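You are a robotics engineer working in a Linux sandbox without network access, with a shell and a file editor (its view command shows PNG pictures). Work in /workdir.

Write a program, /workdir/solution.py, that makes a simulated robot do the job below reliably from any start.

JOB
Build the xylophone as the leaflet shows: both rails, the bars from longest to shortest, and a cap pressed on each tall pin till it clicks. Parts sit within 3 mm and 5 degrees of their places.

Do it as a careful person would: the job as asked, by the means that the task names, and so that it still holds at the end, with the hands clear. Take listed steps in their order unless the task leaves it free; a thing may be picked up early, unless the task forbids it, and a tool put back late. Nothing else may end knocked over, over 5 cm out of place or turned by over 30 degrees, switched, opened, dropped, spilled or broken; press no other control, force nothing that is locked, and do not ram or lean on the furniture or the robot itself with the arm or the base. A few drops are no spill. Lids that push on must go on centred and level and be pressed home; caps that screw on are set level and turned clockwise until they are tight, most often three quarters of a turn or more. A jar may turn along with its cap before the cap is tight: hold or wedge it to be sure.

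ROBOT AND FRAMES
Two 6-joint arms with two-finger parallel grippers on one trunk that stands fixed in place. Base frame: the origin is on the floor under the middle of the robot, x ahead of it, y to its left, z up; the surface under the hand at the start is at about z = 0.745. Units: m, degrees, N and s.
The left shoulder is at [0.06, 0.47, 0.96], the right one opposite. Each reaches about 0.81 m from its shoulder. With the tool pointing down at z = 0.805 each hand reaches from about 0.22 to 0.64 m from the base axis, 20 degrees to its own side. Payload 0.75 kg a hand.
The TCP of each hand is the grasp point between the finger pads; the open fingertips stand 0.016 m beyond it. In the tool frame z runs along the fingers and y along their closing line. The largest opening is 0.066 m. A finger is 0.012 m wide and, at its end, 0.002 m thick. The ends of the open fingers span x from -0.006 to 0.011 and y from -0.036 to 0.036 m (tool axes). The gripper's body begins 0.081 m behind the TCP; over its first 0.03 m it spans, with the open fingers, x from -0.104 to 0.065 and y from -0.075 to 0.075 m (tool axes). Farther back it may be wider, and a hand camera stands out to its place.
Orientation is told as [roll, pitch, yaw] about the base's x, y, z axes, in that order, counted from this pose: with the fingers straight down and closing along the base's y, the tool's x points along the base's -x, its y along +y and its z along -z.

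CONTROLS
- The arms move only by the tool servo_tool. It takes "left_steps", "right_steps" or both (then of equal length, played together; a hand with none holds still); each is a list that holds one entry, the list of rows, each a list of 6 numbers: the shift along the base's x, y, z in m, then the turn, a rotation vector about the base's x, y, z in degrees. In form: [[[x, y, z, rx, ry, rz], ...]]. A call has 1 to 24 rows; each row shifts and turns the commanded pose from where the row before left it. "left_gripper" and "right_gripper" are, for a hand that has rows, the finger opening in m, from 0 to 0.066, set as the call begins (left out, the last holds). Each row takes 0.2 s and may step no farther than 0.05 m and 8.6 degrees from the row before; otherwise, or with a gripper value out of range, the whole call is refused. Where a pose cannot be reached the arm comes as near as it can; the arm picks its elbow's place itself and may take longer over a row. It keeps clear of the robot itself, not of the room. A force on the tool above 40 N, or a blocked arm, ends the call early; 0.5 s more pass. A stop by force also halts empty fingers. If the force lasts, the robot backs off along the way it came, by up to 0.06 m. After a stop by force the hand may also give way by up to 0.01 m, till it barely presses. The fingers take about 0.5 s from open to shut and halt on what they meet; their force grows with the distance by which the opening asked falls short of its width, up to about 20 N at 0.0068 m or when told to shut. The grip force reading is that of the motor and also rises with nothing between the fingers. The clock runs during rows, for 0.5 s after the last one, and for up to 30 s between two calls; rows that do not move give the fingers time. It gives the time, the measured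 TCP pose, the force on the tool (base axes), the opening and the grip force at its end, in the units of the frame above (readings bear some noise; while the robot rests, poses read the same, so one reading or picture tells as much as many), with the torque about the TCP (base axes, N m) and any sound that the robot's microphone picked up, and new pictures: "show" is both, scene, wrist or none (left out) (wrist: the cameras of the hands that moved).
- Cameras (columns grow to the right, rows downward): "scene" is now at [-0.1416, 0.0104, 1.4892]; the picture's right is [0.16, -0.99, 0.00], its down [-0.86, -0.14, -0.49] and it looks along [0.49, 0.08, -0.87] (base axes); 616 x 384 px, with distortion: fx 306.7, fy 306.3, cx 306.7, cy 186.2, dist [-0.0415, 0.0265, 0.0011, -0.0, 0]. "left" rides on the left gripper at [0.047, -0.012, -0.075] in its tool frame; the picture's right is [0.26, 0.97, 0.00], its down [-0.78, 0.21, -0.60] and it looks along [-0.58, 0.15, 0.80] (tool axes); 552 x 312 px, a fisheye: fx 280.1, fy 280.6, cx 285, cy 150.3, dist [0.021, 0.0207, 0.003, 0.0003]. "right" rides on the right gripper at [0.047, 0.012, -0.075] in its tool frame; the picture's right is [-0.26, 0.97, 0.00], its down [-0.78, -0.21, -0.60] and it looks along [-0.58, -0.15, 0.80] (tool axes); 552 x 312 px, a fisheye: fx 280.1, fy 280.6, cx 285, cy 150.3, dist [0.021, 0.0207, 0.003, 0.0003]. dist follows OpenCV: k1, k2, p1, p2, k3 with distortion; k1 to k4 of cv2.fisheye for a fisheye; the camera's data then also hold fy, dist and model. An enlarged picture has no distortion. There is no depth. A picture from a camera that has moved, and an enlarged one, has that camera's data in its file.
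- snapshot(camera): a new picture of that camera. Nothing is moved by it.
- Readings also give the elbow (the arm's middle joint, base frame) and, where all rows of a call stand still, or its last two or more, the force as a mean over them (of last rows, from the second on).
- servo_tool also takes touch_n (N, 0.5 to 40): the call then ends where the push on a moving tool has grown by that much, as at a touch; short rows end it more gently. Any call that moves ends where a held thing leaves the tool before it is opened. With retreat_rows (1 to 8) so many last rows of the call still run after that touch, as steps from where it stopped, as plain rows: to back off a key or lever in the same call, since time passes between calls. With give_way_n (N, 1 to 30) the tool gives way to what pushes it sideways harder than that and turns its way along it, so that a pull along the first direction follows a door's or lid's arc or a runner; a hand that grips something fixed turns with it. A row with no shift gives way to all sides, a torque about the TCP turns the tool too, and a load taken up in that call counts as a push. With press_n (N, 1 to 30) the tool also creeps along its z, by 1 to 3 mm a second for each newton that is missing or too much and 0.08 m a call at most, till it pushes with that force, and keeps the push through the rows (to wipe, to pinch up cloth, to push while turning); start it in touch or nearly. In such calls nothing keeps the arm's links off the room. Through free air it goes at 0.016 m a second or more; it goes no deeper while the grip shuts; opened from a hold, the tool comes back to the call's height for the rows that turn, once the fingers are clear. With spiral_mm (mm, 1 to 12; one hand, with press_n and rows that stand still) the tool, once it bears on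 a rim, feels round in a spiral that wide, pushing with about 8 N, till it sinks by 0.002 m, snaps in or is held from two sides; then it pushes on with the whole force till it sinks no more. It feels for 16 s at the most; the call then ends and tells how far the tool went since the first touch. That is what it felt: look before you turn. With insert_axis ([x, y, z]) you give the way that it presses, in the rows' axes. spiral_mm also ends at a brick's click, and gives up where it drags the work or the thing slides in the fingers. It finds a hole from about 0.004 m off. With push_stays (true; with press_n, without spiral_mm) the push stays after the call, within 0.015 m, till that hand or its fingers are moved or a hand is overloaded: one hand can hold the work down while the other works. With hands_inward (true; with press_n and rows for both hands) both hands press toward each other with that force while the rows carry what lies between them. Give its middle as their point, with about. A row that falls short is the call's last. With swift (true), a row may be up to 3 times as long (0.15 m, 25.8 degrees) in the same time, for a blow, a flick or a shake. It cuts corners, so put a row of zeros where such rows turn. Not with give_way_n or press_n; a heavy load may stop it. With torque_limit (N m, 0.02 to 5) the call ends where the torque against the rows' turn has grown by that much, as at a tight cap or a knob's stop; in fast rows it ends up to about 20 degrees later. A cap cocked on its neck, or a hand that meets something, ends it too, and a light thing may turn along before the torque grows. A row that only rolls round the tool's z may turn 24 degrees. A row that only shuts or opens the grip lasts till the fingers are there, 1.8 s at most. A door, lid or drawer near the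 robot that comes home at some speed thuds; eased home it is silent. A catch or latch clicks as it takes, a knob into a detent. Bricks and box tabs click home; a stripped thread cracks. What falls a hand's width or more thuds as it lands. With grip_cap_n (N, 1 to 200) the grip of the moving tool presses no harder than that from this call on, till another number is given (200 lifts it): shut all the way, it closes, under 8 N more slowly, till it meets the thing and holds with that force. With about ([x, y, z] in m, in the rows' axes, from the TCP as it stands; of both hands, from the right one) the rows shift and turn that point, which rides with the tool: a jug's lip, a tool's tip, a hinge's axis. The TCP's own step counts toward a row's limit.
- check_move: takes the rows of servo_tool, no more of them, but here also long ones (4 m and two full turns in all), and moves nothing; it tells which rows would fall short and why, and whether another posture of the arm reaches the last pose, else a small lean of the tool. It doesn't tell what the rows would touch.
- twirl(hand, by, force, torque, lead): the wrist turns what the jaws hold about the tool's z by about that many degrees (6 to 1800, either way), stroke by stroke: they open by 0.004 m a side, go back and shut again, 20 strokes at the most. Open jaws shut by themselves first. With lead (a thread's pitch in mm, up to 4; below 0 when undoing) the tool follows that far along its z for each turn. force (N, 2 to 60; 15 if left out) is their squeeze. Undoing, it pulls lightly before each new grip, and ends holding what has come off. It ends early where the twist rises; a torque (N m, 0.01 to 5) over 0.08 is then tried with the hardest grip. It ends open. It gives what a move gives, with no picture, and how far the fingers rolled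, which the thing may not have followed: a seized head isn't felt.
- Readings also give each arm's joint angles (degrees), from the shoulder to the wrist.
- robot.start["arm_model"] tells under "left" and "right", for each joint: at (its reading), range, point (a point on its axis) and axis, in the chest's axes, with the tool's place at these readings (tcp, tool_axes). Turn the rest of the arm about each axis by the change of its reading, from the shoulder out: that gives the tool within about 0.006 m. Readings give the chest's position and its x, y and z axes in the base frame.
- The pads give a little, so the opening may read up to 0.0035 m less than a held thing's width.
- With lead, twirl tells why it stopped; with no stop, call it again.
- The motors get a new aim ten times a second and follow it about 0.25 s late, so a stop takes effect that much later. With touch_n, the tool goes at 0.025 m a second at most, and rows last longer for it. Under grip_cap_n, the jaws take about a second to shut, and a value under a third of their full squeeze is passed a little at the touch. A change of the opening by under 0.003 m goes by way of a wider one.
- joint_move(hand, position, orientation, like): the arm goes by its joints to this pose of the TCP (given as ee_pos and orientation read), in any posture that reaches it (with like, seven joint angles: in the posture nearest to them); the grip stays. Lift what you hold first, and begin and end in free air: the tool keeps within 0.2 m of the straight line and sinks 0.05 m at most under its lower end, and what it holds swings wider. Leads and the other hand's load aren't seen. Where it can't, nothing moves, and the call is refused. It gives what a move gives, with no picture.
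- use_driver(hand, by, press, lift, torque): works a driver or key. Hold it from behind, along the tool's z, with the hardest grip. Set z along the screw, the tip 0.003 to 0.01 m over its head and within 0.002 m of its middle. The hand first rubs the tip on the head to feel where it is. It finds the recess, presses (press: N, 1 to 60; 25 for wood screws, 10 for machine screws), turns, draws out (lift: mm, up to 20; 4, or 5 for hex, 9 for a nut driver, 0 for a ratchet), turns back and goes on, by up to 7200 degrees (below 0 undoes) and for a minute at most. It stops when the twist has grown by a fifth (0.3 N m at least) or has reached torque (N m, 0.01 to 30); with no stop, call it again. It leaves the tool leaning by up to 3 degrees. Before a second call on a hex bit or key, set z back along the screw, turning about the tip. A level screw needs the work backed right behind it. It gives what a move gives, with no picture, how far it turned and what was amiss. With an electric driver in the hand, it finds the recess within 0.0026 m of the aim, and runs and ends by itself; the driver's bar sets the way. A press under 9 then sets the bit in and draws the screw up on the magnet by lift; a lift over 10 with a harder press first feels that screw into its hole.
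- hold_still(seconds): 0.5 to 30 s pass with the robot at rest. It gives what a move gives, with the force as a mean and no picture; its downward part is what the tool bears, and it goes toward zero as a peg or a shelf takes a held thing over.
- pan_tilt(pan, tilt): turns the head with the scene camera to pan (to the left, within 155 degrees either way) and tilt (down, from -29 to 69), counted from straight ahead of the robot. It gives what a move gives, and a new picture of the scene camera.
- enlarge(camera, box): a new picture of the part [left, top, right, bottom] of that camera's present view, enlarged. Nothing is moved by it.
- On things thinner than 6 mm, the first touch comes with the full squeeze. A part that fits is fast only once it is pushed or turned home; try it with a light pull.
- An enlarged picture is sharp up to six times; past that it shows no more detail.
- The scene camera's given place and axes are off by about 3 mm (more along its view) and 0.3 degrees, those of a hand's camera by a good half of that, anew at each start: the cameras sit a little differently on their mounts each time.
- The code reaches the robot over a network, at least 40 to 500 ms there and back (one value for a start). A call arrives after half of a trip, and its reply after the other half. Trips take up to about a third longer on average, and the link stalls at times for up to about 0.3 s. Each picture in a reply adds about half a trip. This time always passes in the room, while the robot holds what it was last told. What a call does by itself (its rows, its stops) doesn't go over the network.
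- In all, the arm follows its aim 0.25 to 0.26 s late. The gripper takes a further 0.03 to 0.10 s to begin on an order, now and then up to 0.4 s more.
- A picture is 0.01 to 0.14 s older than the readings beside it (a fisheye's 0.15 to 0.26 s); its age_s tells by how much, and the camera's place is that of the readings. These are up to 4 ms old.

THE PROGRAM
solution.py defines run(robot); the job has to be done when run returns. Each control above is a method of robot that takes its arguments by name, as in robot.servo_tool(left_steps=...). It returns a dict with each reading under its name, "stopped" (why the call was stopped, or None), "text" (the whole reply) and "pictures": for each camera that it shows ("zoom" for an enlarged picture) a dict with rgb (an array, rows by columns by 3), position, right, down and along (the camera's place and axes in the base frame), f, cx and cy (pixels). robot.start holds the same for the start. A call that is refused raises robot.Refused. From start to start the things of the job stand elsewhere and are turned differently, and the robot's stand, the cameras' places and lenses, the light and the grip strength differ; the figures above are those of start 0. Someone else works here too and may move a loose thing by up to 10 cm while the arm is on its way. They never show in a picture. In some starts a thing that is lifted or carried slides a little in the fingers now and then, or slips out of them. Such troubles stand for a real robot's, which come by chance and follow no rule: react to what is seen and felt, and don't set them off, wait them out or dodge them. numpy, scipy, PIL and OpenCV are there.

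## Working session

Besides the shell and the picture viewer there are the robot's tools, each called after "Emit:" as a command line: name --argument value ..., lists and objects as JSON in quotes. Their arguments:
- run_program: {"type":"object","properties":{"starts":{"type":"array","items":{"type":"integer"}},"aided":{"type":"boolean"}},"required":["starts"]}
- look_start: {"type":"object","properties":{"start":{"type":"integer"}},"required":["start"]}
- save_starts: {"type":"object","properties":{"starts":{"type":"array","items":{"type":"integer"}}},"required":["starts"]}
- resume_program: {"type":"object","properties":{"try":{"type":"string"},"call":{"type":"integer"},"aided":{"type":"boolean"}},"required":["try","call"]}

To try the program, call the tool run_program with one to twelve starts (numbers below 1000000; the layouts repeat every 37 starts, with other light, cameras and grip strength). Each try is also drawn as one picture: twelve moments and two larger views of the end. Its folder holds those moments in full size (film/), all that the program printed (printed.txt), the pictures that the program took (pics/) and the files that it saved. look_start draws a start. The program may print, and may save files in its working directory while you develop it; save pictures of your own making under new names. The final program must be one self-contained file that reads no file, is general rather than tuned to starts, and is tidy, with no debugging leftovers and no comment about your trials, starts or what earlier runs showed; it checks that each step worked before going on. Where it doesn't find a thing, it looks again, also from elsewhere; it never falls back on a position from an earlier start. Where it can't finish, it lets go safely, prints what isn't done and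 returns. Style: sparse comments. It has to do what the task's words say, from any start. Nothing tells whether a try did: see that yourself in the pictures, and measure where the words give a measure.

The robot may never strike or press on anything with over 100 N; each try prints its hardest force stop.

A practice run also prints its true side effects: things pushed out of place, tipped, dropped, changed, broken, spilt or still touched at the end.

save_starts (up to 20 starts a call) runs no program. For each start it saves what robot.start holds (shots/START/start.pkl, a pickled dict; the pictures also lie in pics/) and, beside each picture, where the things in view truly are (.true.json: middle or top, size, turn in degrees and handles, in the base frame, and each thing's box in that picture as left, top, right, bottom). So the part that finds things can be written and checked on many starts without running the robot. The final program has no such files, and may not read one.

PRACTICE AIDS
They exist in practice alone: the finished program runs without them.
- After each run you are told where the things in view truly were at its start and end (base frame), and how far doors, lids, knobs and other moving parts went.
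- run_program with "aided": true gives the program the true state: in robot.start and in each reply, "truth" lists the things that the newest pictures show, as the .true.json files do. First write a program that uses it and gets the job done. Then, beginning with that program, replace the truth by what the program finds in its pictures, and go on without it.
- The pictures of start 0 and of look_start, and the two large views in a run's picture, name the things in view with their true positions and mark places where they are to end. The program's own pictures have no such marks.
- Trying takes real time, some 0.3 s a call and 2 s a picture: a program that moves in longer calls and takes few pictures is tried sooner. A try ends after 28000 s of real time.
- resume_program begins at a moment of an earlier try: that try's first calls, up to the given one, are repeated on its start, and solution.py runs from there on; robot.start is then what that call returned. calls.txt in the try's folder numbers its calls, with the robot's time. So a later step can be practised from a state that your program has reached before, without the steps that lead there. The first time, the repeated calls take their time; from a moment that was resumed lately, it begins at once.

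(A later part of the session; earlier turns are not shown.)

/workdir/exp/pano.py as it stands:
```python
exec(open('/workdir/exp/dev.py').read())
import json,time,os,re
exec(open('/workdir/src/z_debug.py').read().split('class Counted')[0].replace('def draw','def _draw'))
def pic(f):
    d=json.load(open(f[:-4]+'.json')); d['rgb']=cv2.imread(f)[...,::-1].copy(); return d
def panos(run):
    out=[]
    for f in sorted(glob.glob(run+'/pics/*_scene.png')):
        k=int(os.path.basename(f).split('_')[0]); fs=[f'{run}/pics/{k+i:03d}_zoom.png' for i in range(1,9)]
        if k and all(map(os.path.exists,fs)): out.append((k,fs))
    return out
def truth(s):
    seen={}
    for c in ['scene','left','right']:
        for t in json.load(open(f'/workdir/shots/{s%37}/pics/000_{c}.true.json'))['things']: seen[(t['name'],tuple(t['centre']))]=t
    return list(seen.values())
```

```bash
cd /workdir; cat src/g_plan.py; cat src/z_debug.py; cat mk.sh; cat exp/sv3.py
```

```text
# ---------------------------------------------------------------- choosing grips

HOVER = 0.035
NEVER = 1e3
# Tool poses in the part's axes before and after the fingers have squared it up, its width, and the room it needs.
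GRIP = np.dtype([("open", float, (4, 4)), ("shut", float, (4, 4)), ("width", float), ("span", float), ("cost", float), ("fits", bool)])


class Move:
    """One carry: the arm, its grip on the part, and the part's poses before and after."""

    def __init__(self, arm, part, grip, gap, start, end, cost):
        self.arm, self.part, self.grip, self.gap = arm, part, grip, gap
        self.start, self.end, self.cost = start, end, cost
        self.seat = self.settled = None
        self.skewed = False


def grip_at(point, azimuth, lean, back=0.0):
    R = lean_rotation(azimuth, lean)
    return pose(point - R @ (PAD + EZ * back), R)


def view_cost(lean):
    """Leaning by about 30 degrees puts the hand's camera right over the fingertips."""
    return np.abs(lean - 30 * DEG) / (12 * DEG) + 2 * (lean < 0)


def grips(part, skewed):
    """The ways to hold a part; skewed ones serve only to fetch it from an awkward place."""
    out = []
    if part.kind == "cap":
        ways = [(lean, 0) for lean in np.r_[-42:45:3, 51:310:3]] + list(product(range(-42, 45, 7), (-2.5, 2.5)))
        for lean, aside in ways:
            G = grip_at(np.array([aside * MM, 0, CAP_H / 2]), 0, lean * DEG, (3.2 if lean < 45 else 2.2) * MM)
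            cost = view_cost(lean * DEG) * (lean < 45) + abs(aside)
            out.append((G, G, 2 * CAP_R, 2 * CAP_R + 0.004 * skewed, cost, lean < 45 and not aside))
    elif part.kind == "rail" and part.tilt() > 55 * DEG:
        z = max(part.points[:, 2].max() - 0.009, 0.0275)
        for u, lean in product(PIN_U[3:5], np.r_[50:70:4, -66:-46:4] * DEG):
            G = grip_at(np.array([u, 0, z]), np.pi / 2, lean)
            out.append((G, G, 4.5 * MM, 4.5 * MM, 0, False))
    else:
        rail = part.kind == "rail"
        sides = [(pose(), part.size[1])] if part.tilt() < 60 * DEG else []
        sides += [(pose(EZ * BAR_H / 2, rot(EX * a * DEG)), BAR_H) for a in (-90, 90) if not rail and part.tilt() > 30 * DEG]
        spots = np.arange(-0.156, 0.16, 0.013) if rail else np.arange(-5, 6) * min(0.069 * part.size[0], part.size[0] / 10 - 0.004)
        spots = np.r_[spots, np.array([-1, 1]) * (part.size[0] / 2 - 0.012 - 0.008 * skewed)]
        leans = [-35, 10, 28, 34, 39] if skewed else [-35, -20, 0, 10, 18, 25, 30, 34, 38, 41]
        skews = product((0, -12, 12, -24, 24, -34, 34), (0, -8, 8)) if skewed else [(0, 0)]
        for (twist, roll), u, lean, extra in product(skews, spots, np.array(leans) * DEG, (0, 2.5 * MM, 4.5 * MM)):
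            tip = np.array([u, 0, 2.5 * MM + extra])
            G = grip_at(tip + EZ * 4.8 * MM * (np.cos(lean) + abs(np.sin(lean))), 0, lean)
            fits = not skewed and (not rail or 0.085 < abs(u) < 0.12)
            lever = abs(u) / 0.1 if not rail else max(abs(u) - 0.1, 0) / 0.02
            cost = view_cost(lean) + lever + extra / 0.002 + abs(twist) / 4 + abs(roll) / 3
            aslant = turned(turned(G, EZ * twist * DEG, tip), EX * roll * DEG, tip)
            for side, width in sides:
                span = (width + 0.022 * abs(np.sin(twist * DEG))) / np.cos(twist * DEG)
                out.append((side @ aslant, side @ G, width, span, cost, fits and width > BAR_H))
    return np.array(out, GRIP)


def gripped(arm):
    """Where the held part is, by the joints' readings."""
    return arm.tool() @ arm.held


def approach(T):
    """The way up from a grip at T that keeps between the fingers."""
    return unit(EZ - T[2, 1] * T[:3, 1])


class Planner:
    """Finds the next carry for a part: to its seat if one grip serves there and here, else to a better spot."""

    def __init__(self, table, arms, part, skewed=False, later=False):
        self.table, self.arms, self.part = table, arms, part
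        self.others = table.ground(part)
        self.finished = Ground(self.others.z, table.to_come())
        self.others = self.finished if later else self.others
        self.grips = grips(part, skewed)
        self.turns = np.array([flat([0, 0, 0], a) for a in np.arange(0, 360, 10 if part.kind == "cap" else 180) * DEG])
        self.here = self.picks(part.T, self.grips, Ground(self.others.z, [part]))

    def rate(self, arm, T, grips, state, ground, pin=None):
        """For each grip, with the part at T: the cost, the part's pose among its equal ones, and the opening."""
        equal = T @ self.turns
        poses = equal[:, None] @ grips[state]
        cost = np.zeros(poses.shape[:2])
        for lift in (HOVER, 0):
            q = arm.joints(shifted(poses, EZ * lift))
            slack = np.minimum(q - LOW, HIGH - q) - SPARE
            cost += (ramp(slack, 7 * DEG, 0) ** 2).sum(-1) * 1.5 + NEVER * (slack.min(-1) < 0)
        if state == "shut":
            cost += 4 * ramp(q[..., 2], 50 * DEG, 28 * DEG) ** 2
        if self.part.kind == "cap":
            cost += NEVER * (np.abs(poses[..., 2, 1]) > 0.1) + (poses[..., 2, 0] < 0) * 0.5
        if pin is not None:
            cost += np.linalg.norm((poses[..., :3, :3] @ PAD + poses[..., :3, 3] - pin)[..., :2], axis=-1) / 0.015
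        good = (cost < NEVER) & (poses[..., 2, 2] < -0.6)
        gaps = np.broadcast_to(grips["span" if state == "open" else "width"], cost.shape) + 0.005
        fingers = finger_points(0)
        apart = np.sign(fingers[:, 1:2].reshape(2, -1).mean(1)).repeat(len(fingers) // 2)[:, None] * EY / 2
        body = ground.room(spread(poses[good], BODY), 0.006)
        bare, tight, roomy, wide = (self.others.room(spread(poses[good], fingers + apart * (gaps[good] + extra)[:, None, None]), near) > 0.5 * MM
                                    for extra, near in ((0, 0), (0, 0.002), (0, 0.004), (0.007, 0.002)))
        cost[good] += NEVER * ((body < 0.003) | ~bare) + 3 * ramp(body, 0.012, 0.003) + 7 * ~tight + 1.5 * ~roomy + 1.5 * ~wide
        cost[~good] = NEVER
        gaps[good] += 0.007 * wide
        best, each = cost.argmin(0), np.arange(len(grips))
        return cost[best, each], equal[best], gaps[best, each]

    def picks(self, T, grips, ground):
        """For each arm the cheapest grips on the part at T, with their costs, poses and openings."""
        out = {}
        for arm in self.arms:
            cost, starts, gaps = self.rate(arm, T, grips, "open", ground)
            cost = cost + grips["cost"]
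            keep = [k for k in np.argsort(cost)[:250] if cost[k] < NEVER]
            if keep:
                out[arm] = grips[keep], cost[keep], starts[keep], gaps[keep]
        return out

    def carry(self, T, picks, fit):
        """The cheapest move that leaves the part at T."""
        moves, pin = [], None
        if fit and self.part.kind == "bar":
            pin = min(apply(T, np.outer([-1, 1], EX) * 0.277 * self.part.size[0]), key=lambda p: apply(inv(self.table.base.T), p)[0])
        for arm, (grips, cost, starts, gaps) in picks.items():
            there, ends, _ = self.rate(arm, T, grips, "shut", self.others, pin)
            total = cost + there + NEVER * (fit & ~grips["fits"])
            k = total.argmin()
            moves.append(Move(arm, self.part, grips[k], gaps[k], starts[k], ends[k], total[k]))
        return min((move for move in moves if move.cost < NEVER), key=lambda move: move.cost, default=None)

    def to_seat(self, seats, picks):
        moves = []
        for seat in seats:
            move = self.carry(self.table.base.T @ seat, picks, True)
            if move:
                move.seat = inv(self.table.base.T) @ move.end
                moves.append(move)
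        return min(moves, key=lambda move: move.cost, default=None)

    def spots(self, R):
        """Free level places for the part turned like R, those in front of the base first."""
        table = self.table
        x, y = np.meshgrid(np.arange(-0.15, 0.151, 0.02), np.arange(-0.36, 0.361, 0.03))
        at = apply(table.mat, np.c_[x.ravel(), y.ravel(), 0 * x.ravel()])
        at = at[np.argsort(np.linalg.norm((at - apply(table.base.T, -0.15 * EX)) * [1, 0.7, 0], axis=1))]
        body = self.part.body @ R.T
        under = at[:, None] + body - body.mean(0)
        high = self.finished.height(under, 0.024 if self.part.kind == "cap" else 0.012).max(1)
        low = self.others.height(at[:, None] + 0.7 * (body - body.mean(0)), 0).min(1)
        level = (high - low < MM) & (np.abs(low - MAT) < MM)
        return [pose(np.r_[p[:2] - body.mean(0)[:2], z - body[:, 2].min() + MM], R) for p, z in zip(at[level], high[level])]

    def stances(self):
        """Turns in which to let the part go and those that it then falls into, the most wanted first."""
        part = self.part
        if part.kind == "cap":
            wanted = [(0, 0)] if part.tilt() < 45 * DEG else [(20, 0)] if part.tilt() < 135 * DEG else [(110, 90)]
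            return [(rot(EZ * yaw) @ rot(EY * a * DEG), rot(EZ * yaw) @ rot(EY * b * DEG))
                    for a, b in wanted for yaw in np.arange(0, 360, 30 if a else 360) * DEG]
        if part.kind == "rail":
            tilts = (-22, 22) if part.tilt() > 55 * DEG else (0,)
        else:
            tilts = (0, -48, 48) if part.tilt() > 30 * DEG else (0,)
        return [(rot(EZ * yaw) @ rot(EX * a * DEG), rot(EZ * yaw)) for a in tilts for yaw in np.arange(0, 180, 15) * DEG]

    def to_spot(self, seats):
        """A move to a free spot: best one from which the part can be fitted, else one that turns it or brings it in."""
        part, found, middle = self.part, [], apply(self.table.base.T, -0.15 * EX)
        upright = Part(part.kind, part.name, part.shapes, part.size, pose())
        square = grips(upright, False)
        places = [(rank, T, R) for loose, R in self.stances() for rank, T in list(enumerate(self.spots(loose)))[:90:3]]
        for rank, T, R in sorted(places, key=lambda place: place[0]):
            if not self.here or len(found) > 40 or (rank > 8 and any(move.cost < 50 for move in found)):
                break
            move = self.carry(T, self.here, False)
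            if not move:
                continue
            centre = apply(T, EZ * part.size[2] / 2)
            move.settled = pose([*centre[:2] - R[:2, 2] * part.size[2] / 2, self.others.height(centre, 0) - (part.body @ R.T)[:, 2].min()], R)
            after = R[2, 2] > 0.9 and self.to_seat(seats, self.picks(move.settled, square, self.others))
            far, was = (np.linalg.norm((p - middle)[:2]) for p in (centre, part.middle()))
            move.cost += (after.cost if after else 100) + 20 * far + 4 * (T[2, 2] < 0.8)
            if after or far < was - 0.05 or R[2, 2] > part.T[2, 2] + 0.05:
                found.append(move)
        return min(found, key=lambda move: move.cost, default=None)

    def least(self):
        return min((cost[0] for _, cost, _, _ in self.here.values()), default=NEVER)

    def to_ground(self, arm):
        """The move that lays down what the arm holds, as level as it can."""
        G, T = inv(arm.held), gripped(arm)
        picks = {arm: (np.array([(G, G, arm.width, arm.width, 0, False)], GRIP), np.zeros(1), [T], [arm.gap])}
        for R in [loose for loose, _ in self.stances()] + [rot(EZ * yaw * DEG) @ T[:3, :3] for yaw in (0, 45, -45, 90, -90)]:
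            for spot in self.spots(R)[:60:4]:
                move = self.carry(spot, picks, False)
                if move:
                    return move
        return None


def plan(table, arms, part, seats, park=False):
    """The next move for a part, to one of the seats unless it is only to be parked."""
    planner = Planner(table, arms, part)
    direct = None if park else planner.to_seat(seats, planner.here)
    if direct and direct.cost < 9:
        return direct
    staged = planner.to_spot(seats)
    if direct and not (staged and staged.cost + 3 < direct.cost):
        return direct
    if staged and (part.kind != "cap" or planner.least() < 7):
        return staged
    if part.kind == "cap" and part.tilt() > 0.1:
        part.T = pose(part.middle() - EZ * CAP_H / 2)
    elif staged:
        return staged
    move = Planner(table, arms, part, skewed=True).to_spot(seats)
    if move:
        move.skewed = True
    return move


def in_the_way(table, arms, part):
    """Whether a loose part lies on the base, or where the finished kit would bar the way to it."""
    kit, body = Ground(table.floor * 0, [table.base] + table.to_come()), apply(part.T, part.body)
    if kit.height(body, 0.002).any():
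        return True
    return kit.height(body, 0.08).any() and Planner(table, arms, part, later=True).least() > max(7, Planner(table, arms, part).least() + 2)


def seat_in_reach(table, arms, part):
    planner = Planner(table, arms, part)
    usual = grips(Part(part.kind, part.name, part.shapes, part.size, pose()), False)
    return bool(planner.picks(table.base.T @ table.seats[part], usual[usual["fits"]], planner.others))


import pickle, time, os, traceback, copy
U = np.r_[[1000] * 3, [1 / DEG] * 3]
LOGF = None; NPIC = [0]; CALLS = [0, 0.0]; RESUME = None; STOP = None; DRAW = True
def fmt(x):
    if isinstance(x, np.ndarray): return '[' + ' '.join('%.1f' % v for v in x.ravel()) + ']'
    if isinstance(x, dict): return ' '.join('%s:%.2f' % (str(k)[:3], v) for k, v in sorted(x.items()))
    return '%.2f' % x if isinstance(x, float) else str(x)
def say(*a):
    if LOGF: LOGF.write(' '.join(map(fmt, a)) + '\n'); LOGF.flush()
def draw(view, tag, *items):
    if not DRAW or not LOGF: return
    im = view.rgb.copy()
    for it, col in zip(items, [(255, 0, 255), (0, 255, 255), (255, 255, 0)]):
        C = inv(view.T) @ it[0]
        for kind, X, n, w in outline(view, C, it[1], it[2] if len(it) > 2 else (), step=4):
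            u = np.round(view.pixels(apply(C, X))).astype(int); im[u[:, 1], u[:, 0]] = col
    NPIC[0] += 1; cv2.putText(im, '%d %s' % (NPIC[0], tag), (3, im.shape[0] - 6), 0, 0.6, (255, 255, 0), 2)
    cv2.imwrite('d%03d.jpg' % NPIC[0], im[..., ::-1], [1, 90]); say('  pic', NPIC[0], tag)
def keep(tag, view, *more):
    more = [dict(eye=m.eye, gap=m.gap, tool=m.tool(), held=m.held) if isinstance(m, Arm) else m for m in more]
    if LOGF: pickle.dump(dict(rgb=view.rgb, f=view.f, c=view.c, T=view.T, hidden=np.packbits(view.hidden > 0), more=more), open('%s%03d.pkl' % (tag, NPIC[0] + 1), 'wb'))
def trace(tag, arm, lag, loaded):
    if LOGF: open('lead.txt', 'a').write(' '.join([tag, arm.name, str(CALLS[0]), str(int(loaded))] + ['%.2f' % v for v in np.r_[lag / DEG, arm.q / DEG, arm.force]]) + '\n')
def describe(m):
    G = m.grip['shut']; sk = rotvec(m.grip['open'][:3, :3] @ G[:3, :3].T) / DEG; lean = np.degrees(np.arctan2(G[0, 2], -G[2, 2])); u = apply(G, PAD)
    return '%s from %.3f,%.3f,%.3f t%.0f %s u%.0f z%.0f l%.0f c%.0f gap%.0f call%d t%.0f' % (m.arm.name, *m.start[:3, 3], m.part.tilt() / DEG, 'to seat' if m.seat is not None else 'to %.2f,%.2f,%.0f' % (*m.end[:2, 3], heading(m.end[:, 0]) / DEG), u[0] * 1000, u[2] * 1000, lean, m.cost, m.gap * 1000, *CALLS) + (' skew%.0f,%.0f' % (sk[2], sk[0]) if abs(sk).max() > 1 else '')
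class Counted:
    def __init__(s, robot): s.r = robot; s.start = robot.start; s.Refused = robot.Refused
    def __getattr__(s, name):
        f = getattr(s.r, name)
        def call(*a, **k):
            CALLS[0] += 1; reply = f(*a, **k); CALLS[1] = reply.get('clock', CALLS[1]); return reply
        return call
class Saver(pickle.Pickler):
    def persistent_id(s, o):
        if isinstance(o, Counted): return 'robot'
        if isinstance(o, type) and o.__name__ in ('Job', 'Arm', 'Table', 'Part', 'Move'): return o.__name__
def checkpoint(job, move=None):
    import gzip
    if globals().pop('SKIP', False): return
    job.pending = move
    if LOGF:
        with gzip.open('state%04d.gz' % CALLS[0], 'wb', 1) as f: Saver(f).dump(job)
    job.pending = None
    if move is None and STOP and STOP(job): job.park(); raise SystemExit('stop')
def load(path, robot):
    import gzip
    class Loader(pickle.Unpickler):
        def persistent_load(s, k): return robot if k == 'robot' else globals()[k]
    return Loader(gzip.open(path)).load()
real_run = run
def run(robot):
    global LOGF
    LOGF = open('log.txt', 'w'); robot = Counted(robot); t0 = time.time()
    try:
        if RESUME:
            CALLS[0] = int(RESUME[-7:-3]); job = load(RESUME, robot)
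            if getattr(job, 'pending', None):
                first, move = job.step, job.pending
                def once(fresh): del job.step; job.mount(move)
                job.step = once; job.pending = None
                globals()['SKIP'] = True
            job.build()
        else: real_run(robot)
    except SystemExit as e: say('EXIT', e); print('exit', e)
    except Exception: say(traceback.format_exc()); print(traceback.format_exc()[-600:])
    say('END calls', CALLS[0], 'clock', CALLS[1], 'real', time.time() - t0, 'cpu', time.process_time()); LOGF.close()
#!/bin/bash
# mk.sh [python lines appended]  -> debug build ; mk.sh final -> clean build
cd /workdir
if [ "$1" = final ]; then cat src/[a-y]_*.py | grep -v '#DBG$' > solution.py; else cat src/[a-z]_*.py > solution.py; for l in "$@"; do echo "$l" >> solution.py; done; fi
python3 -m py_compile solution.py && wc -l solution.py
exec(open('/workdir/exp/pano.py').read())
import gzip
def load(path):
    class Loader(pickle.Unpickler):
        def persistent_load(s,k): return None if k=='robot' else globals()[k]
    return Loader(gzip.open(path)).load()
def redo(run,k,f='/tmp/m.png',box=None):
    n,fs=panos(run)[k]; st=[s for s in sorted(glob.glob(run+'/state*.gz')) if int(s[-7:-3])<=n+9][-1]
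    tb=load(st).table; v=stitch([pic(f) for f in fs]); v.balance(); v.T=shifted(v.told,tb.head_error)
    if not hasattr(tb,'bounds'): tb.bounds=tb.floor
    t0=time.time(); tb.look(v); print(st,n,'t %.1f'%(time.time()-t0),[(p.name,fmt(p.middle()*1000),round(p.tilt()/DEG)) for p in tb.rails+tb.bars if p.T is not None and p.on is None and p.tilt()>2*DEG],[p.name for p in tb.rails+tb.bars if p.T is None],len(tb.caps))
    im=draw(v,inv(v.T),tb.scenery()); return im
if __name__=='__main__':
    a=redo('runs/027_start5',2); b=redo('runs/027_start12',1); c=redo('runs/023_start9',-1)
    cv2.imwrite('/tmp/m.png',np.vstack([a[230:520,550:1750],b[180:350,700:1900],c[100:420,700:1900]])[...,::-1])
```

```bash
cd /workdir; sed -n 1,300p src/h_job.py
```

```text
# ---------------------------------------------------------------- looking with a hand's camera

def spans(mm, degrees):
    return np.r_[np.broadcast_to(mm, 3) * MM, np.broadcast_to(degrees, 3) * DEG]


def held_cover(arm):
    return [apply(inv(arm.eye) @ arm.held, V) for _, V in arm.part.shapes] if arm.part else []


def orient(table, arm, view, coarse=False):
    """Corrects the arm's readings by how the known things lie in its picture."""
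    F = pose(view.on_plane([view.w / 2, view.h * 0.4], MAT))
    shapes, C, cover = moved(inv(F), table.scenery(arm.part)), inv(view.T) @ F, held_cover(arm)
    if coarse:
        C = aim(view, C, shapes, 12 * DEG, np.array([0, -2.5, 2.5, -5, 5]) * DEG, cover)
    fit = fit_pose(view, C, shapes, spans(10, 3.5), (14, 10, 7, 5, 3, 2), cover)
    e = offset(view.T @ fit.C, F) * U  #DBG
    ok = fit.good(0.5, 60) and arm.learn(view, fit, F, spans([1.2, 1.2, 0.3], [0.1, 0.1, 0.4]))
    say("orient", fit.share, fit.count, e, ok, *([arm.error[:6] / DEG, arm.error[6:] / MM] if coarse else []))  #DBG
    if coarse or not ok: draw(view, "orient", (view.T @ fit.C, shapes, cover))  #DBG
    return ok


def plain(part, fit):
    """Whether the fit shows the marks that make it that part."""
    if part.kind == "rail":
        return (fit.kinds.get("green", 0) > 0.45 and fit.good(0.45)) or fit.good(0.7)
    return fit.good(0.55, 12) and (fit.kinds.get("hole", 1) > 0.25 or fit.kinds["red"] > 0.88)


def see_held(arm, view):
    """Finds how the part sits in the fingers, also if it has slid."""
    part = arm.part
    about = apply(inv(arm.held), PAD)
    sigma = spans([2, 2, 0.4], 0.5) if part.kind == "cap" else spans([3, 1, 3], [2, 5, 2])
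    fit = locate(view, gripped(arm), part.shapes, about, sigma, 3 * MM)
    if part.kind == "cap":
        say("held", fit.share, fit.count, fit.rms, fit.kinds, offset(gripped(arm) @ pose(about), fit.T @ pose(about)) * U, "gap", arm.gap / MM)  #DBG
        if not fit.good(0.5, 12):
            fit = max(fit, locate(view, gripped(arm), part.shapes, about, 2 * sigma, 6 * MM), key=Fit.worth)
        arm.held = inv(arm.tool()) @ fit.T if fit.good(0.4, 12) else arm.held
        return
    if not plain(part, fit):
        slid = [arm.tool() @ turned(shifted(arm.held, shift), EY * tip * DEG, PAD)
                for shift in np.array([[0, 0, 0], [7, 0, 0], [-7, 0, 0], [0, 0, 5]]) * MM for tip in (0, -10, 10, -22, 22)]
        fit = max([fit] + [locate(view, T, part.shapes, about, 2 * sigma, 5 * MM) for T in slid], key=Fit.worth)
        say("  searched for the held part")  #DBG
    say("held", fit.share, fit.count, fit.rms, fit.kinds, offset(gripped(arm) @ pose(about), fit.T @ pose(about)) * U, "gap", arm.gap / MM)  #DBG
    if not plain(part, fit):
        draw(view, "held?", (fit.T, part.shapes))  #DBG
        raise Trouble(f"{part.name} is not seen in the fingers")
    arm.held = inv(arm.tool()) @ fit.T


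def see_base(table, arm, view, B, slack, cover=()):
    """The base's pose near the hand, given that it is within about slack (mm) of B."""
    about = apply(inv(B), apply(arm.tool(), PAD)) * [1, 1, 0] + EZ * 0.04
    shapes, cover = table.assembly(), cover or held_cover(arm)
    fit = locate(view, B, shapes, about, spans([slack, slack, 2.5], [0.25, 0.25, 0.3 * slack]), 1.5 * slack * MM, cover)
    if slack > 4 or not fit.good(0.66):
        others = [locate(view, shifted(B, d), shapes, about, spans([6, 6, 3], [0.25, 0.25, 2]), 7 * MM, cover) for d in ring(0, 0, 0, 0.009, 6)]
        best = max(others, key=Fit.worth)
        say("  base others", fit.worth(), best.worth())  #DBG
        fit = best if best.worth() > fit.worth() + 0.05 else fit
    say("base", fit.share, fit.count, fit.rms, fit.kinds, offset(B @ pose(about), fit.T @ pose(about)) * U)  #DBG
    draw(view, "base", (fit.T, shapes, cover), *([(gripped(arm), arm.part.shapes)] if arm.part else []))  #DBG
    if not fit.good(0.45, 25):
        raise Trouble("the base is not where it was")
    return fit.T


def dark_lump(view, middle):
    """The pixel in the middle of the cap-sized dark patch that lies nearest to that point."""
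    uv, k = view.project(middle), 4
    radius = CAP_R * view.f / np.linalg.norm(middle - view.T[:3, 3]) / k
    lum = cv2.resize(tints(view.img)[2], None, fx=1 / k, fy=1 / k, interpolation=cv2.INTER_AREA)
    free = cv2.resize((view.hidden == 0).astype(np.float32), lum.shape[::-1], interpolation=cv2.INTER_AREA)
    r = np.linalg.norm(np.indices((2 * int(2 * radius) + 1,) * 2) - int(2 * radius), axis=0) / radius
    means = []
    for zone in (r < 0.95, (r > 1.15) & (r < 1.5)):
        kernel = (zone / zone.sum()).astype(np.float32)
        share = cv2.filter2D(free, -1, kernel)
        means.append(np.where(share > 0.5, cv2.filter2D(lum * free, -1, kernel) / (share + 1e-6), np.nan))
    far = np.linalg.norm(np.moveaxis(np.indices(lum.shape), 0, -1)[..., ::-1] - uv / k, axis=2) / radius
    score = np.nan_to_num(means[1] - means[0]) * ramp(far, 7, 1)
    return (np.array(np.unravel_index(score.argmax(), score.shape))[::-1] + 0.5) * k - 0.5


def see_cap(view, cap, T, levels):
    """Fits a cap near T, upright, on its side or upside down, on one of the levels."""
    half = EZ * CAP_H / 2
    middle, fits = view.on_plane(dark_lump(view, apply(T, half)), apply(T, half)[2]), []
    for centre in np.vstack([middle, apply(T, half), middle + ring(0, 0, 0, 4.5 * MM, 6)]):
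        for tilt, yaw in [(0, 0), (180, 0)] + [(90, yaw) for yaw in range(0, 360, 30)]:
            R = rot(EZ * yaw * DEG) @ rot(EY * tilt * DEG)
            fit = locate(view, pose(centre - R @ half, R), cap.shapes, half, spans(8, [12 if tilt == 90 else 0.1, 0.1, 0.1]), 2.5 * MM)
            if tilt != 90:
                face = [view.project(apply(fit.T, half) + half + ring(0, 0, 0, r * MM))[None] for r in (1, 4.5)]
                hole, rim = (np.median(tints(view.sample(view.img, uv))[2]) for uv in face)
                fit.doubt = float((rim - hole > 0.45) != (tilt == 180))
            fits.append(fit)
            if tilt != 90 and fit.worth() > 0.85:
                break
        fit = max(fits, key=Fit.worth)
        if fit.worth() > 0.7:
            break
    seen = apply(fit.T, half)
    level = min(levels, key=lambda z: abs(z + CAP_R - seen[2]))
    if abs(level + CAP_R - seen[2]) < 5.5 * MM:
        fit.T = shifted(fit.T, view.on_plane(view.project(seen), level + CAP_H / 2) - seen)
    say("  cap", np.sort([f.worth() * 100 for f in fits])[::-1][:4], "tilt", np.arccos(fit.T[2, 2].clip(-1, 1)) / DEG, "level", level / MM, (seen[2] - level - CAP_H / 2) / MM)  #DBG
    fit.T = pose(fit.T[:3, 3], swing(T[:3, 2], fit.T[:3, 2]) @ T[:3, :3])
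    return fit


def see_loose(table, arm, part, T):
    """The pose of a loose part that should lie at T under the hand."""
    view = arm.picture("wide")
    orient(table, arm, view)
    middle = EZ * min(part.size[2], RAIL_H) / 2
    for other in table.loose():
        about = np.clip(apply(inv(other.T), apply(arm.tool(), PAD)), other.body.min(0), other.body.max(0))
        if other is not part and other.kind != "cap" and np.linalg.norm((apply(other.T, about) - apply(arm.tool(), PAD))[:2]) < 0.06:
            fit = locate(view, other.T, other.shapes, about, spans([4, 4, 1], [2, 0.5, 1.5]), 7 * MM)
            say("  near", other.name, fit.share, fit.count, offset(other.T, fit.T) * U)  #DBG
            other.T = fit.T if fit.good(0.7, 40) else other.T
    if part.kind == "cap":
        view = arm.picture("close")
        keep("cap", view, T, arm)  #DBG
        fit = see_cap(view, part, T, MAT + np.array([TABLE - MAT, 0, BAR_H, BASE_H, BASE_H + PAD_TOP + BAR_H]))
    else:
        fit = locate(view, T, part.shapes, middle, spans([6, 5, 4], [4, 2, 4]), 5 * MM)
        if not (fit.good(0.8) and plain(part, fit)) or part.tilt() > 5 * DEG:
            starts = [nudge(T @ pose(middle), [shift, 0, 0, roll * DEG, 0, 0]) @ pose(-middle)
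                      for shift in (0, -0.008, 0.008) for roll in (0, -20, 20, -40, 40)]
            fits = [locate(view, start, part.shapes, middle, spans([8, 8, 4], [12, 4, 6]), 8 * MM) for start in starts]
            fit = max([fit] + fits, key=Fit.worth)
    say("sight", part.name, fit.share, fit.count, fit.rms, fit.kinds, offset(T, fit.T) * U)  #DBG
    draw(view, "sight " + part.name, (fit.T, part.shapes))  #DBG
    if not plain(part, fit):
        if part.kind == "cap":
            table.ghosts.append(part.middle())
        part.T = None
        raise Trouble(f"{part.name} is not where it was")
    return fit.T


# ---------------------------------------------------------------- setting a part on its pins

class Seating:
    """Threads a held part onto its pins, the first of its holes before the second."""

    def __init__(self, table, move):
        self.table, self.arm, self.part, self.seat = table, move.arm, move.part, move.seat
        self.base = table.base.T
        if self.part.kind == "rail":
            self.holes = np.outer([1, -1], EX) * HOLE_U * np.sign(apply(inv(self.arm.held), PAD)[0])
            self.rises = np.array([1, 1]) * (DOWEL_TOP - BASE_H)
        elif self.part.kind == "bar":
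            self.holes = np.outer([-1, 1], EX) * BAR_HOLE[table.bars.index(self.part)] * np.sign(self.seat[0, 0])
            self.rises = np.array([PIN_TOP["walnut"], PIN_TOP["maple"]]) - PAD_TOP
        else:
            self.holes, self.rises = np.zeros((1, 3)), np.array([PIN_TOP["walnut"] - PAD_TOP - BAR_H])

    def place(self):
        return self.base @ self.seat

    def stance(self, first, second=None):
        """The tool's pose with the holes at these heights over their seats."""
        tip = 0 if second is None else (first - second) / (self.holes[1, 0] - self.holes[0, 0])
        return self.place() @ turned(pose(EZ * first), EY * tip, self.holes[0] + EZ * first) @ inv(self.arm.held)

    def misses(self):
        """Where each hole is from its seat."""
        return apply(inv(self.place()) @ gripped(self.arm), self.holes) - self.holes

    def look(self, slack):
        view = self.arm.picture("wide")
        if self.part.kind != "cap":
            see_held(self.arm, view)
        self.base = see_base(self.table, self.arm, view, self.base, slack)
        say("  misses", self.misses().ravel() / MM)  #DBG

    def hover(self, height, within):
        arm = self.arm
        e = arm.settle(self.stance(height), apply(arm.held, self.holes[:1]), within, tries=3)
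        say("  hover", e / MM, self.misses().ravel() / MM)  #DBG

    def threaded(self):
        """Which holes are over their pins."""
        misses = self.misses()
        return (misses[:, 2] < self.rises - 3 * MM) & (np.linalg.norm(misses[:, :2], axis=1) < 5 * MM)

    def thread(self):
        """Lowers the first hole over its pin; where it hangs on the tip, stirs it there, then lets the robot feel for the hole."""
        arm, top = self.arm, self.rises[0]
        arm.line(self.stance(top - 7 * MM), step=2 * MM, loaded=True)
        say("  thread", self.misses().ravel() / MM)  #DBG
        if self.threaded()[0]:
            return None if self.part.kind == "cap" else self.look(2)
        T = self.stance(top - MM)
        stir = np.vstack([np.zeros((2, 3)), ring(0, 0, 0, 1.1 * MM, 6), ring(0, 0, 0, 2 * MM, 9), np.zeros((2, 3))])
        arm.drive([arm.joints(shifted(T, d)) for d in stir], loaded=True, load=arm.bearing(3.5))
        say("  stir", self.misses().ravel() / MM, arm.force)  #DBG
        *aside, height = self.misses()[0]
        if height > top - 3 * MM and np.hypot(*aside) < 4 * MM:
            arm.feel(3.5 if self.part.kind == "cap" else 5)
            say("  felt", self.misses().ravel() / MM, arm.force)  #DBG
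        self.look(5)

    def sway(self, reach):
        """Swings the second hole to and fro about the first while tipping it down."""
        arm, high = self.arm, self.misses()[:, 2]
        pivot, length = apply(self.place(), self.holes[0]), 2 * abs(self.holes[0, 0])
        swings = np.interp(np.arange(14), [0, 3, 9, 12], [0, 1, -1, 0]) if reach else np.zeros(5)
        ends = np.array([3 * MM, self.rises[1] - (11 if reach else 7) * MM])
        heights = np.linspace(high - 2 * MM, np.minimum(ends, high), len(swings))
        path = [turned(self.stance(*h), EZ * t * reach / length, pivot) for t, h in zip(swings, heights)]
        arm.drive([arm.joints(P) for P in path], loaded=True)
        say("  sway", reach / MM, self.misses().ravel() / MM)  #DBG

    def back_off(self):
        for loaded in (True, False, False, False):
            if loaded or self.misses()[:, 2].min() < self.rises[0] + 2 * MM:
                self.arm.line(self.stance(self.rises[0] + 8 * MM), step=4 * MM, loaded=loaded)
        self.arm.drive([self.arm.q])

    def lower(self):
        """With the first hole threaded, gets the second onto its pin and the part down."""
        reaches, pushes = [2.5 * MM, 4 * MM, 5.5 * MM], 0
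        while self.threaded()[0] and self.misses()[:, 2].max() > 3 * MM and pushes < 2:
            if self.threaded()[1]:
                self.arm.line(self.stance(-pushes * 2 * MM), step=2.5 * MM, loaded=True)
                pushes += 1
            elif self.misses()[1, 2] > self.rises[1] + 1.5 * MM and len(reaches) == 3:
                self.sway(0)
                reaches.append(reaches[-1])
            elif reaches:
                self.sway(reaches.pop(0))
            else:
                break
            self.look(2)
        return np.all(self.misses()[:, 2] < self.rises - 5 * MM)

    def two_holes(self):
        for _ in range(4):
            self.hover(self.rises[0] + 6 * MM, 1.5 * MM)
            self.look(2)
            self.hover(self.rises[0] + 4 * MM, 0.9 * MM)
            self.thread()
            if self.lower():
                return
            self.back_off()
        for bar in self.table.loose():
            bar.T = None if bar.kind == "bar" and bar is not self.part else bar.T
        raise Trouble(f"{self.part.name} does not go onto its pins")

    def check(self):
        """Looks at the part after it has been let go; it counts as fitted if it lies in its seat."""
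        arm, part = self.arm, self.part
        view = arm.picture("close" if part.kind == "cap" else "wide")
        if part.kind != "cap":
            self.base = see_base(self.table, arm, view, self.base, 2, [apply(inv(view.T) @ self.place(), part.shapes[0][1])])
        sigma = spans([3, 3, 0.3], 0.1) if part.kind == "cap" else spans(3, 3)
        starts = [self.stance(*heights) @ arm.held for heights in ([0], self.rises[:1] * 0.7, [0, self.rises[-1]], [self.rises[0], 0])[:2 * len(self.holes)]]
        fits = [locate(view, T, part.shapes, self.holes[0], sigma, 4 * MM) for T in starts]
        fit = max(fits, key=Fit.worth)
        off = np.abs(apply(inv(self.place()) @ fit.T, self.holes) - self.holes)
        say("check", fit.share, fit.count, fit.kinds, off.ravel() / MM)  #DBG
        draw(view, "check", (fit.T, part.shapes))  #DBG
        if not (plain(part, fit) or fit.good(0.4, 16 if part.kind == "cap" else 100)):
            part.T = None
            raise Trouble(f"{part.name} is not seen in its seat")
        part.T = fit.T
        if off.max() < 5 * MM:
            near = inv(self.base) @ fit.T
            part.on = flat([*near[:2, 3], self.seat[2, 3]], heading(near[:3, 0])) if part.kind == "bar" else self.seat

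    def beside(self):
        """The tool's pose from which its camera sees the pin past the cap."""
        T = self.stance(self.rises[0] + 5 * MM)
        return shifted(T, 0.014 * unit(T[:3, 0] * [1, 1, 0]))

    def see_pin(self):
        arm, view = self.arm, self.arm.picture("close")
        see_held(arm, view)
        R = (inv(self.base) @ gripped(arm))[:3, :3]
        self.seat = pose(self.seat[:3, 3], swing(R[:, 2], EZ) @ R)
        fit = locate(view, self.place(), [("brass", pin_tip())], 0.005 * EZ, spans([2, 2, 0.1], 0.1), 2 * MM, held_cover(arm))
        say("  pin", fit.share, fit.count, fit.rms, offset(self.place(), fit.T) * U)  #DBG
        draw(view, "pin", (fit.T, [("brass", pin_tip())]), (gripped(arm), self.part.shapes))  #DBG
        keep("pin", view, self.place(), arm)  #DBG
        if fit.good(0.5, 8):
            self.base = shifted(self.base, fit.T[:3, 3] - self.place()[:3, 3])

    def press(self):
        """Pushes harder and harder till the cap clicks."""
```

```bash
cd /workdir; sed -n 301,610p src/h_job.py
```

```text
        arm = self.arm
        for force in (10, 14, 18, 22, 26, 30):
            if not arm.clicked:
                arm.drive([arm.joints(self.stance(0))] * 2, loaded=True, load=arm.bearing(force))
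                say("  press", force, self.misses().ravel() / MM, arm.force)  #DBG
        arm.drive([arm.q] * 2, loaded=True)

    def one_hole(self):
        arm, rise = self.arm, self.rises[0]
        for _ in range(4):
            self.see_pin()
            self.hover(rise + 4 * MM, 0.9 * MM)
            self.hover(rise + 3 * MM, 0.7 * MM)
            arm.clicked = False
            self.thread()
            on_pin = self.threaded()[0]
            if on_pin or arm.clicked:
                self.press()
            if arm.clicked:
                return
            draw(arm.picture("close"), "no click", (gripped(arm), self.part.shapes))  #DBG
            self.back_off()
            if on_pin:
                break
            arm.line(self.beside())
            self.look(2)
        raise Trouble("a cap does not click home")


# ---------------------------------------------------------------- the job

class Job:
    def __init__(self, robot):
        self.robot, self.table = robot, Table()
        self.arms = [Arm(robot, "left"), Arm(robot, "right")]
        self.out, self.calibrated = list(self.arms), []
        self.cleared, self.last, self.pulls = set(), None, 0

    def drive_to(self, arm, T, gap=None):
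        for attempt in range(5):
            way = route(arm, T, self.table.ground(arm.part))
            if way is not None and arm.drive(way, gap=gap):
                say("travel", arm.name, len(way), offset(arm.tool(), T) * U)  #DBG
                return
            say("  no route" if way is None else "  cut short")  #DBG
            above = pose([0.42, 0.2 * arm.side, 0.92], lean_rotation(-40 * DEG * arm.side, 15 * DEG))
            way = way is None and attempt % 2 and route(arm, above, self.table.ground(arm.part))
            if way:
                arm.drive(way)
            else:
                inward = unit((arm.shoulder - arm.tool()[:3, 3]) * [1, 1, 0]) * (arm.q[2] < 60 * DEG)
                arm.line(shifted(arm.tool(), 0.02 * (EZ + inward)), step=0.007)
        raise Trouble(f"the {arm.name} arm does not get there")

    def park(self, but=None):
        for arm in [arm for arm in self.out if arm is not but]:
            self.drive_to(arm, pose([0.22, 0.52 * arm.side, 1.1], DOWN))
            self.out.remove(arm)

    def travel(self, arm, T, gap=None):
        self.park(but=arm)
        self.out = [arm]
        self.drive_to(arm, T, gap)

    def survey(self):
        self.park()
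        table, view = self.table, panorama(self.robot, 50)
        table.gain = view.balance(table.gain)
        if table.mat is None:
            table.first_look(view)
        view.T = shifted(view.told, table.head_error)
        table.look(view)
        say("survey", len(table.loose()), "loose;", len(table.caps), "caps", [p.name for p in table.rails + table.bars if p.T is None])  #DBG
        draw(view, "survey", (pose(), table.scenery()))  #DBG

    def look_around(self):
        """Searches the table with the hands' cameras, which see behind things, till the next part is found."""
        table = self.table
        for x, y, azimuth in ((0.5, 0.1, -20), (0.5, 0.33, 0), (0.36, 0.12, -20), (0.36, 0.4, 30)):
            for arm in self.arms:
                self.calibrate(arm)
                self.travel(arm, pose([x, y * arm.side, 0.91], lean_rotation(azimuth * DEG * arm.side, 25 * DEG)), 0.06)
                view = arm.picture("wide")
                orient(table, arm, view)
                table.look(view, whole=False)
                say("look around", len(table.loose()), "loose;", len(table.caps), "caps")  #DBG
                draw(view, "around", (pose(), table.scenery()))  #DBG
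                if table.wanted():
                    return

    def calibrate(self, arm):
        """Learns the arm's errors from looks at the kit in several postures."""
        if arm in self.calibrated:
            return
        seen = 0
        for x, y, z, azimuth, lean in ((0.45, 0.08, 0.9, 0, 30), (0.47, 0.14, 0.88, -100, 25), (0.43, 0.1, 0.88, 70, 20),
                                       (0.45, 0.12, 0.93, -40, 25), (0.45, 0.2, 0.93, 30, 25)):
            self.travel(arm, pose([x, y * arm.side, z], lean_rotation(azimuth * DEG * arm.side, lean * DEG)), 0.05)
            view = arm.picture("wide")
            if not seen:
                f = arm.find_fingers(arm.picture("middle"))
                say("fingers", f.share, f.count, arm.eye[:3, 3] / MM)  #DBG
                view.T = arm.tool() @ arm.eye
            seen += orient(self.table, arm, view, coarse=True)
            if seen == 3:
                self.calibrated.append(arm)
                return
        raise Trouble(f"the {arm.name} hand's camera does not find the kit")

    def close_in(self, arm, T):
        """Lowers the open fingers to the pose T."""
        arm.line(shifted(T, approach(T) * 0.012), step=0.008)
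        arm.settle(shifted(T, approach(T) * 0.010), within=MM, tries=2)
        arm.line(T, step=0.005)
        miss = arm.settle(T, within=0.9 * MM, tries=3)
        say("  at grip", miss / MM, offset(T, arm.tool()) * U)  #DBG
        if miss > 4.5 * MM or arm.tool()[2, 3] > T[2, 3] + 3.5 * MM:
            raise Trouble("the fingers are stopped on their way down")

    def pick(self, move):
        """Takes the part up; False if it lies otherwise than planned."""
        arm, part, grip = move.arm, move.part, move.grip
        cap, aim_at = part.kind == "cap", move.start @ grip["open"]
        self.travel(arm, shifted(aim_at, approach(aim_at) * HOVER), move.gap)
        room = self.table.ground(part).room(apply(aim_at, finger_points(move.gap)), 0.002)
        part.T = T = see_loose(self.table, arm, part, move.start)
        if cap and move.skewed:
            T = pose(part.middle() - EZ * CAP_H / 2, move.start[:3, :3])
        change = offset(move.start, T)
        if np.linalg.norm(change[:3]) > (0.006 if move.cost < 4 else 0.003) or np.linalg.norm(change[3:]) > 7 * DEG:
            return False
        if self.table.ground(part).room(apply(T @ grip["open"], finger_points(move.gap)), 0.002) < min(room, 0) - 5 * MM:
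            return False
        self.close_in(arm, T @ grip["open"])
        for _ in range(2):
            arm.grip(0)
            say("  gripped", arm.gap / MM, offset(T @ grip["open"], arm.tool()) * U)  #DBG
            if -3.6 * MM < arm.gap - grip["width"] < (4 if move.skewed else 1.5) * MM:
                break
        else:
            arm.grip(move.gap)
            raise Trouble(f"the fingers missed {part.name}")
        held = inv(arm.tool()) @ T @ grip["open"] @ inv(grip["shut"])
        arm.part, arm.width, arm.held = part, arm.gap, shifted(held, EY * (inv(grip["shut"]) - held)[1, 3] * cap)
        arm.line(shifted(arm.tool(), approach(arm.tool()) * 0.02), step=0.007)
        if not (cap and move.skewed):
            view = arm.picture("close" if cap else "wide")
            see_held(arm, view)
            draw(view, "held", (gripped(arm), part.shapes))  #DBG
        return True

    def release(self, arm, extra):
        gap, arm.part = arm.width + extra, None
        arm.grip(gap)
        arm.line(shifted(arm.tool(), approach(arm.tool()) * HOVER), step=0.007)

    def put_down(self, move, look=True):
        arm, part = move.arm, move.part
        self.travel(arm, shifted(move.end, EZ * 0.016) @ inv(arm.held))
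        if look:
            view = arm.picture("wide")
            if part.kind != "cap":
                see_held(arm, view)
            orient(self.table, arm, view)
        arm.line(shifted(move.end, EZ * 0.004) @ inv(arm.held), step=0.005)
        arm.line(move.end @ inv(arm.held), step=0.002, loaded=True)
        say("  put down", offset(move.end, gripped(arm)) * U)  #DBG
        self.release(arm, 0.012)
        part.T = move.settled

    def mount(self, move):
        table, arm, part = self.table, move.arm, move.part
        checkpoint(self, move)  #DBG
        seating = Seating(table, move)
        if part.kind == "cap":
            self.travel(arm, shifted(seating.beside(), EZ * 0.006))
            seating.look(4)
            seating.one_hole()
        else:
            self.travel(arm, seating.stance(seating.rises[0] + 0.016))
            seating.look(4)
            seating.two_holes()
        self.release(arm, 0.007)
        seating.check()
        shift = np.linalg.norm(apply(seating.base, table.base.body) - apply(table.base.T, table.base.body), axis=1).max()
        say("  base shift", shift / MM)  #DBG
        table.move_base(seating.base if shift > 0.004 else table.base.T)

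    def draw_base_in(self):
        """Pulls one end of the base a little nearer by a dowel, so that the far rail's seat comes into reach."""
        table, pull, options = self.table, -0.032 * EX, []
        for end in (-1, 1):
            knob = new_cap(table.base.T @ pose(dowel("walnut", end)))
            for arm, (ways, cost, starts, gaps) in Planner(table, self.arms, knob).here.items():
                far = np.linalg.norm(apply(table.base.T, dowel("maple", end)) - arm.shoulder)
                options.append((far + 0.005 * cost[0], arm, starts[0] @ ways[0]["open"], gaps[0]))
        if not options or self.pulls == 2:
            raise Trouble("the base is out of reach")
        self.pulls += 1
        _, arm, T, gap = min(options, key=lambda option: option[0])
        self.calibrate(arm)
        self.travel(arm, shifted(T, EZ * HOVER), gap)
        T = see_base(table, arm, arm.picture("wide"), table.base.T, 4) @ inv(table.base.T) @ T
        self.close_in(arm, T)
        arm.grip(0)
        goal = shifted(T, pull)
        for _ in range(4):
            if apply(arm.tool(), PAD)[0] > apply(goal, PAD)[0] + 0.003:
                arm.line(goal, step=0.004)
                say("  pulled", offset(T, arm.tool()) * U, arm.gap / MM)  #DBG
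        arm.drive([arm.q])
        arm.width = arm.gap
        self.release(arm, 0.012)
        self.survey()

    def let_go(self, arm):
        """Lifts the hand clear, and lays down what it holds."""
        if arm.part is None and arm.gap < 0.01:
            arm.grip(0.014)
        if arm.tool()[2, 3] < MAT + 0.08:
            arm.line(shifted(arm.tool(), approach(arm.tool()) * 0.03), step=0.007)
        if arm.part:
            part = arm.part
            part.T = gripped(arm)
            move = arm.refusals < 2 and Planner(self.table, [arm], part).to_ground(arm)
            arm.refusals += 1
            if move:
                self.put_down(move, look=False)
            else:
                drop = self.table.ground(part).room(apply(part.T, part.body), 0)
                arm.line(shifted(arm.tool(), -EZ * drop), step=0.005, loaded=True)
                self.release(arm, 0.012)
            part.T = None
        arm.refusals = 0

    def next_move(self):
        table, arms, due = self.table, self.arms, self.table.wanted()
        if not due or due[0].kind == "cap":
            side = self.out[0].side if self.out else 1
            due.sort(key=lambda cap: (cap is not self.last, -side * cap.T[1, 3]))
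            return next(filter(None, (plan(table, arms, cap, table.seats_for(cap)) for cap in due)), None)
        for part in table.loose():
            if part is not due[0] and part.T.tobytes() not in self.cleared:
                move = in_the_way(table, arms, part) and plan(table, arms, part, table.seats_for(part), park=True)
                if move:
                    return move
                self.cleared.add(part.T.tobytes())
        if due[0] is table.rails[0] and not seat_in_reach(table, arms, due[0]):
            self.draw_base_in()
            return self.next_move()
        return plan(table, arms, due[0], table.seats_for(due[0]))

    def step(self, fresh):
        """One carry. If there is none to make though the table has just been looked at, the hands' cameras search."""
        table, move = self.table, self.next_move()
        if move is None and fresh:
            for part in table.wanted():
                part.T = None
            self.look_around()
            move = self.next_move()
        if move is None:
            table.ghosts = [] if fresh else table.ghosts
            raise Trouble("the next part is not found or not in reach")
        say("MOVE", move.part.name, describe(move))  #DBG
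        self.calibrate(move.arm)
        self.last = move.part
        if self.pick(move):
            self.put_down(move) if move.seat is None else self.mount(move)

    def retire(self):
        for arm in self.out:
            self.let_go(arm)
        self.park()

    def build(self):
        """Works till the kit is built, or till many steps in a row have brought it no further."""
        stale, idle = self.table.mat is None, 0
        while self.table.undone() and idle < 16:
            left = self.table.undone()
            try:
                if stale:
                    self.retire()
                    self.survey()
                checkpoint(self)  #DBG
                self.step(stale)
                stale = False
            except Exception as trouble:
                say("TROUBLE", trouble if isinstance(trouble, Trouble) else traceback.format_exc())  #DBG
                print(f"Looking again: {trouble}")
                stale, idle = True, idle + 1
            idle = idle + 1 if self.table.undone() == left else 0
        for _ in range(4):
            try:
                self.retire()
                break
            except Exception as trouble:
                print(f"While drawing back: {trouble}")
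        say("FAILED" if self.table.undone() else "DONE")  #DBG
        print("Not fitted: " + ", ".join(self.table.undone()) if self.table.undone() else "The xylophone is built.")


def run(robot):
    Job(robot).build()
```

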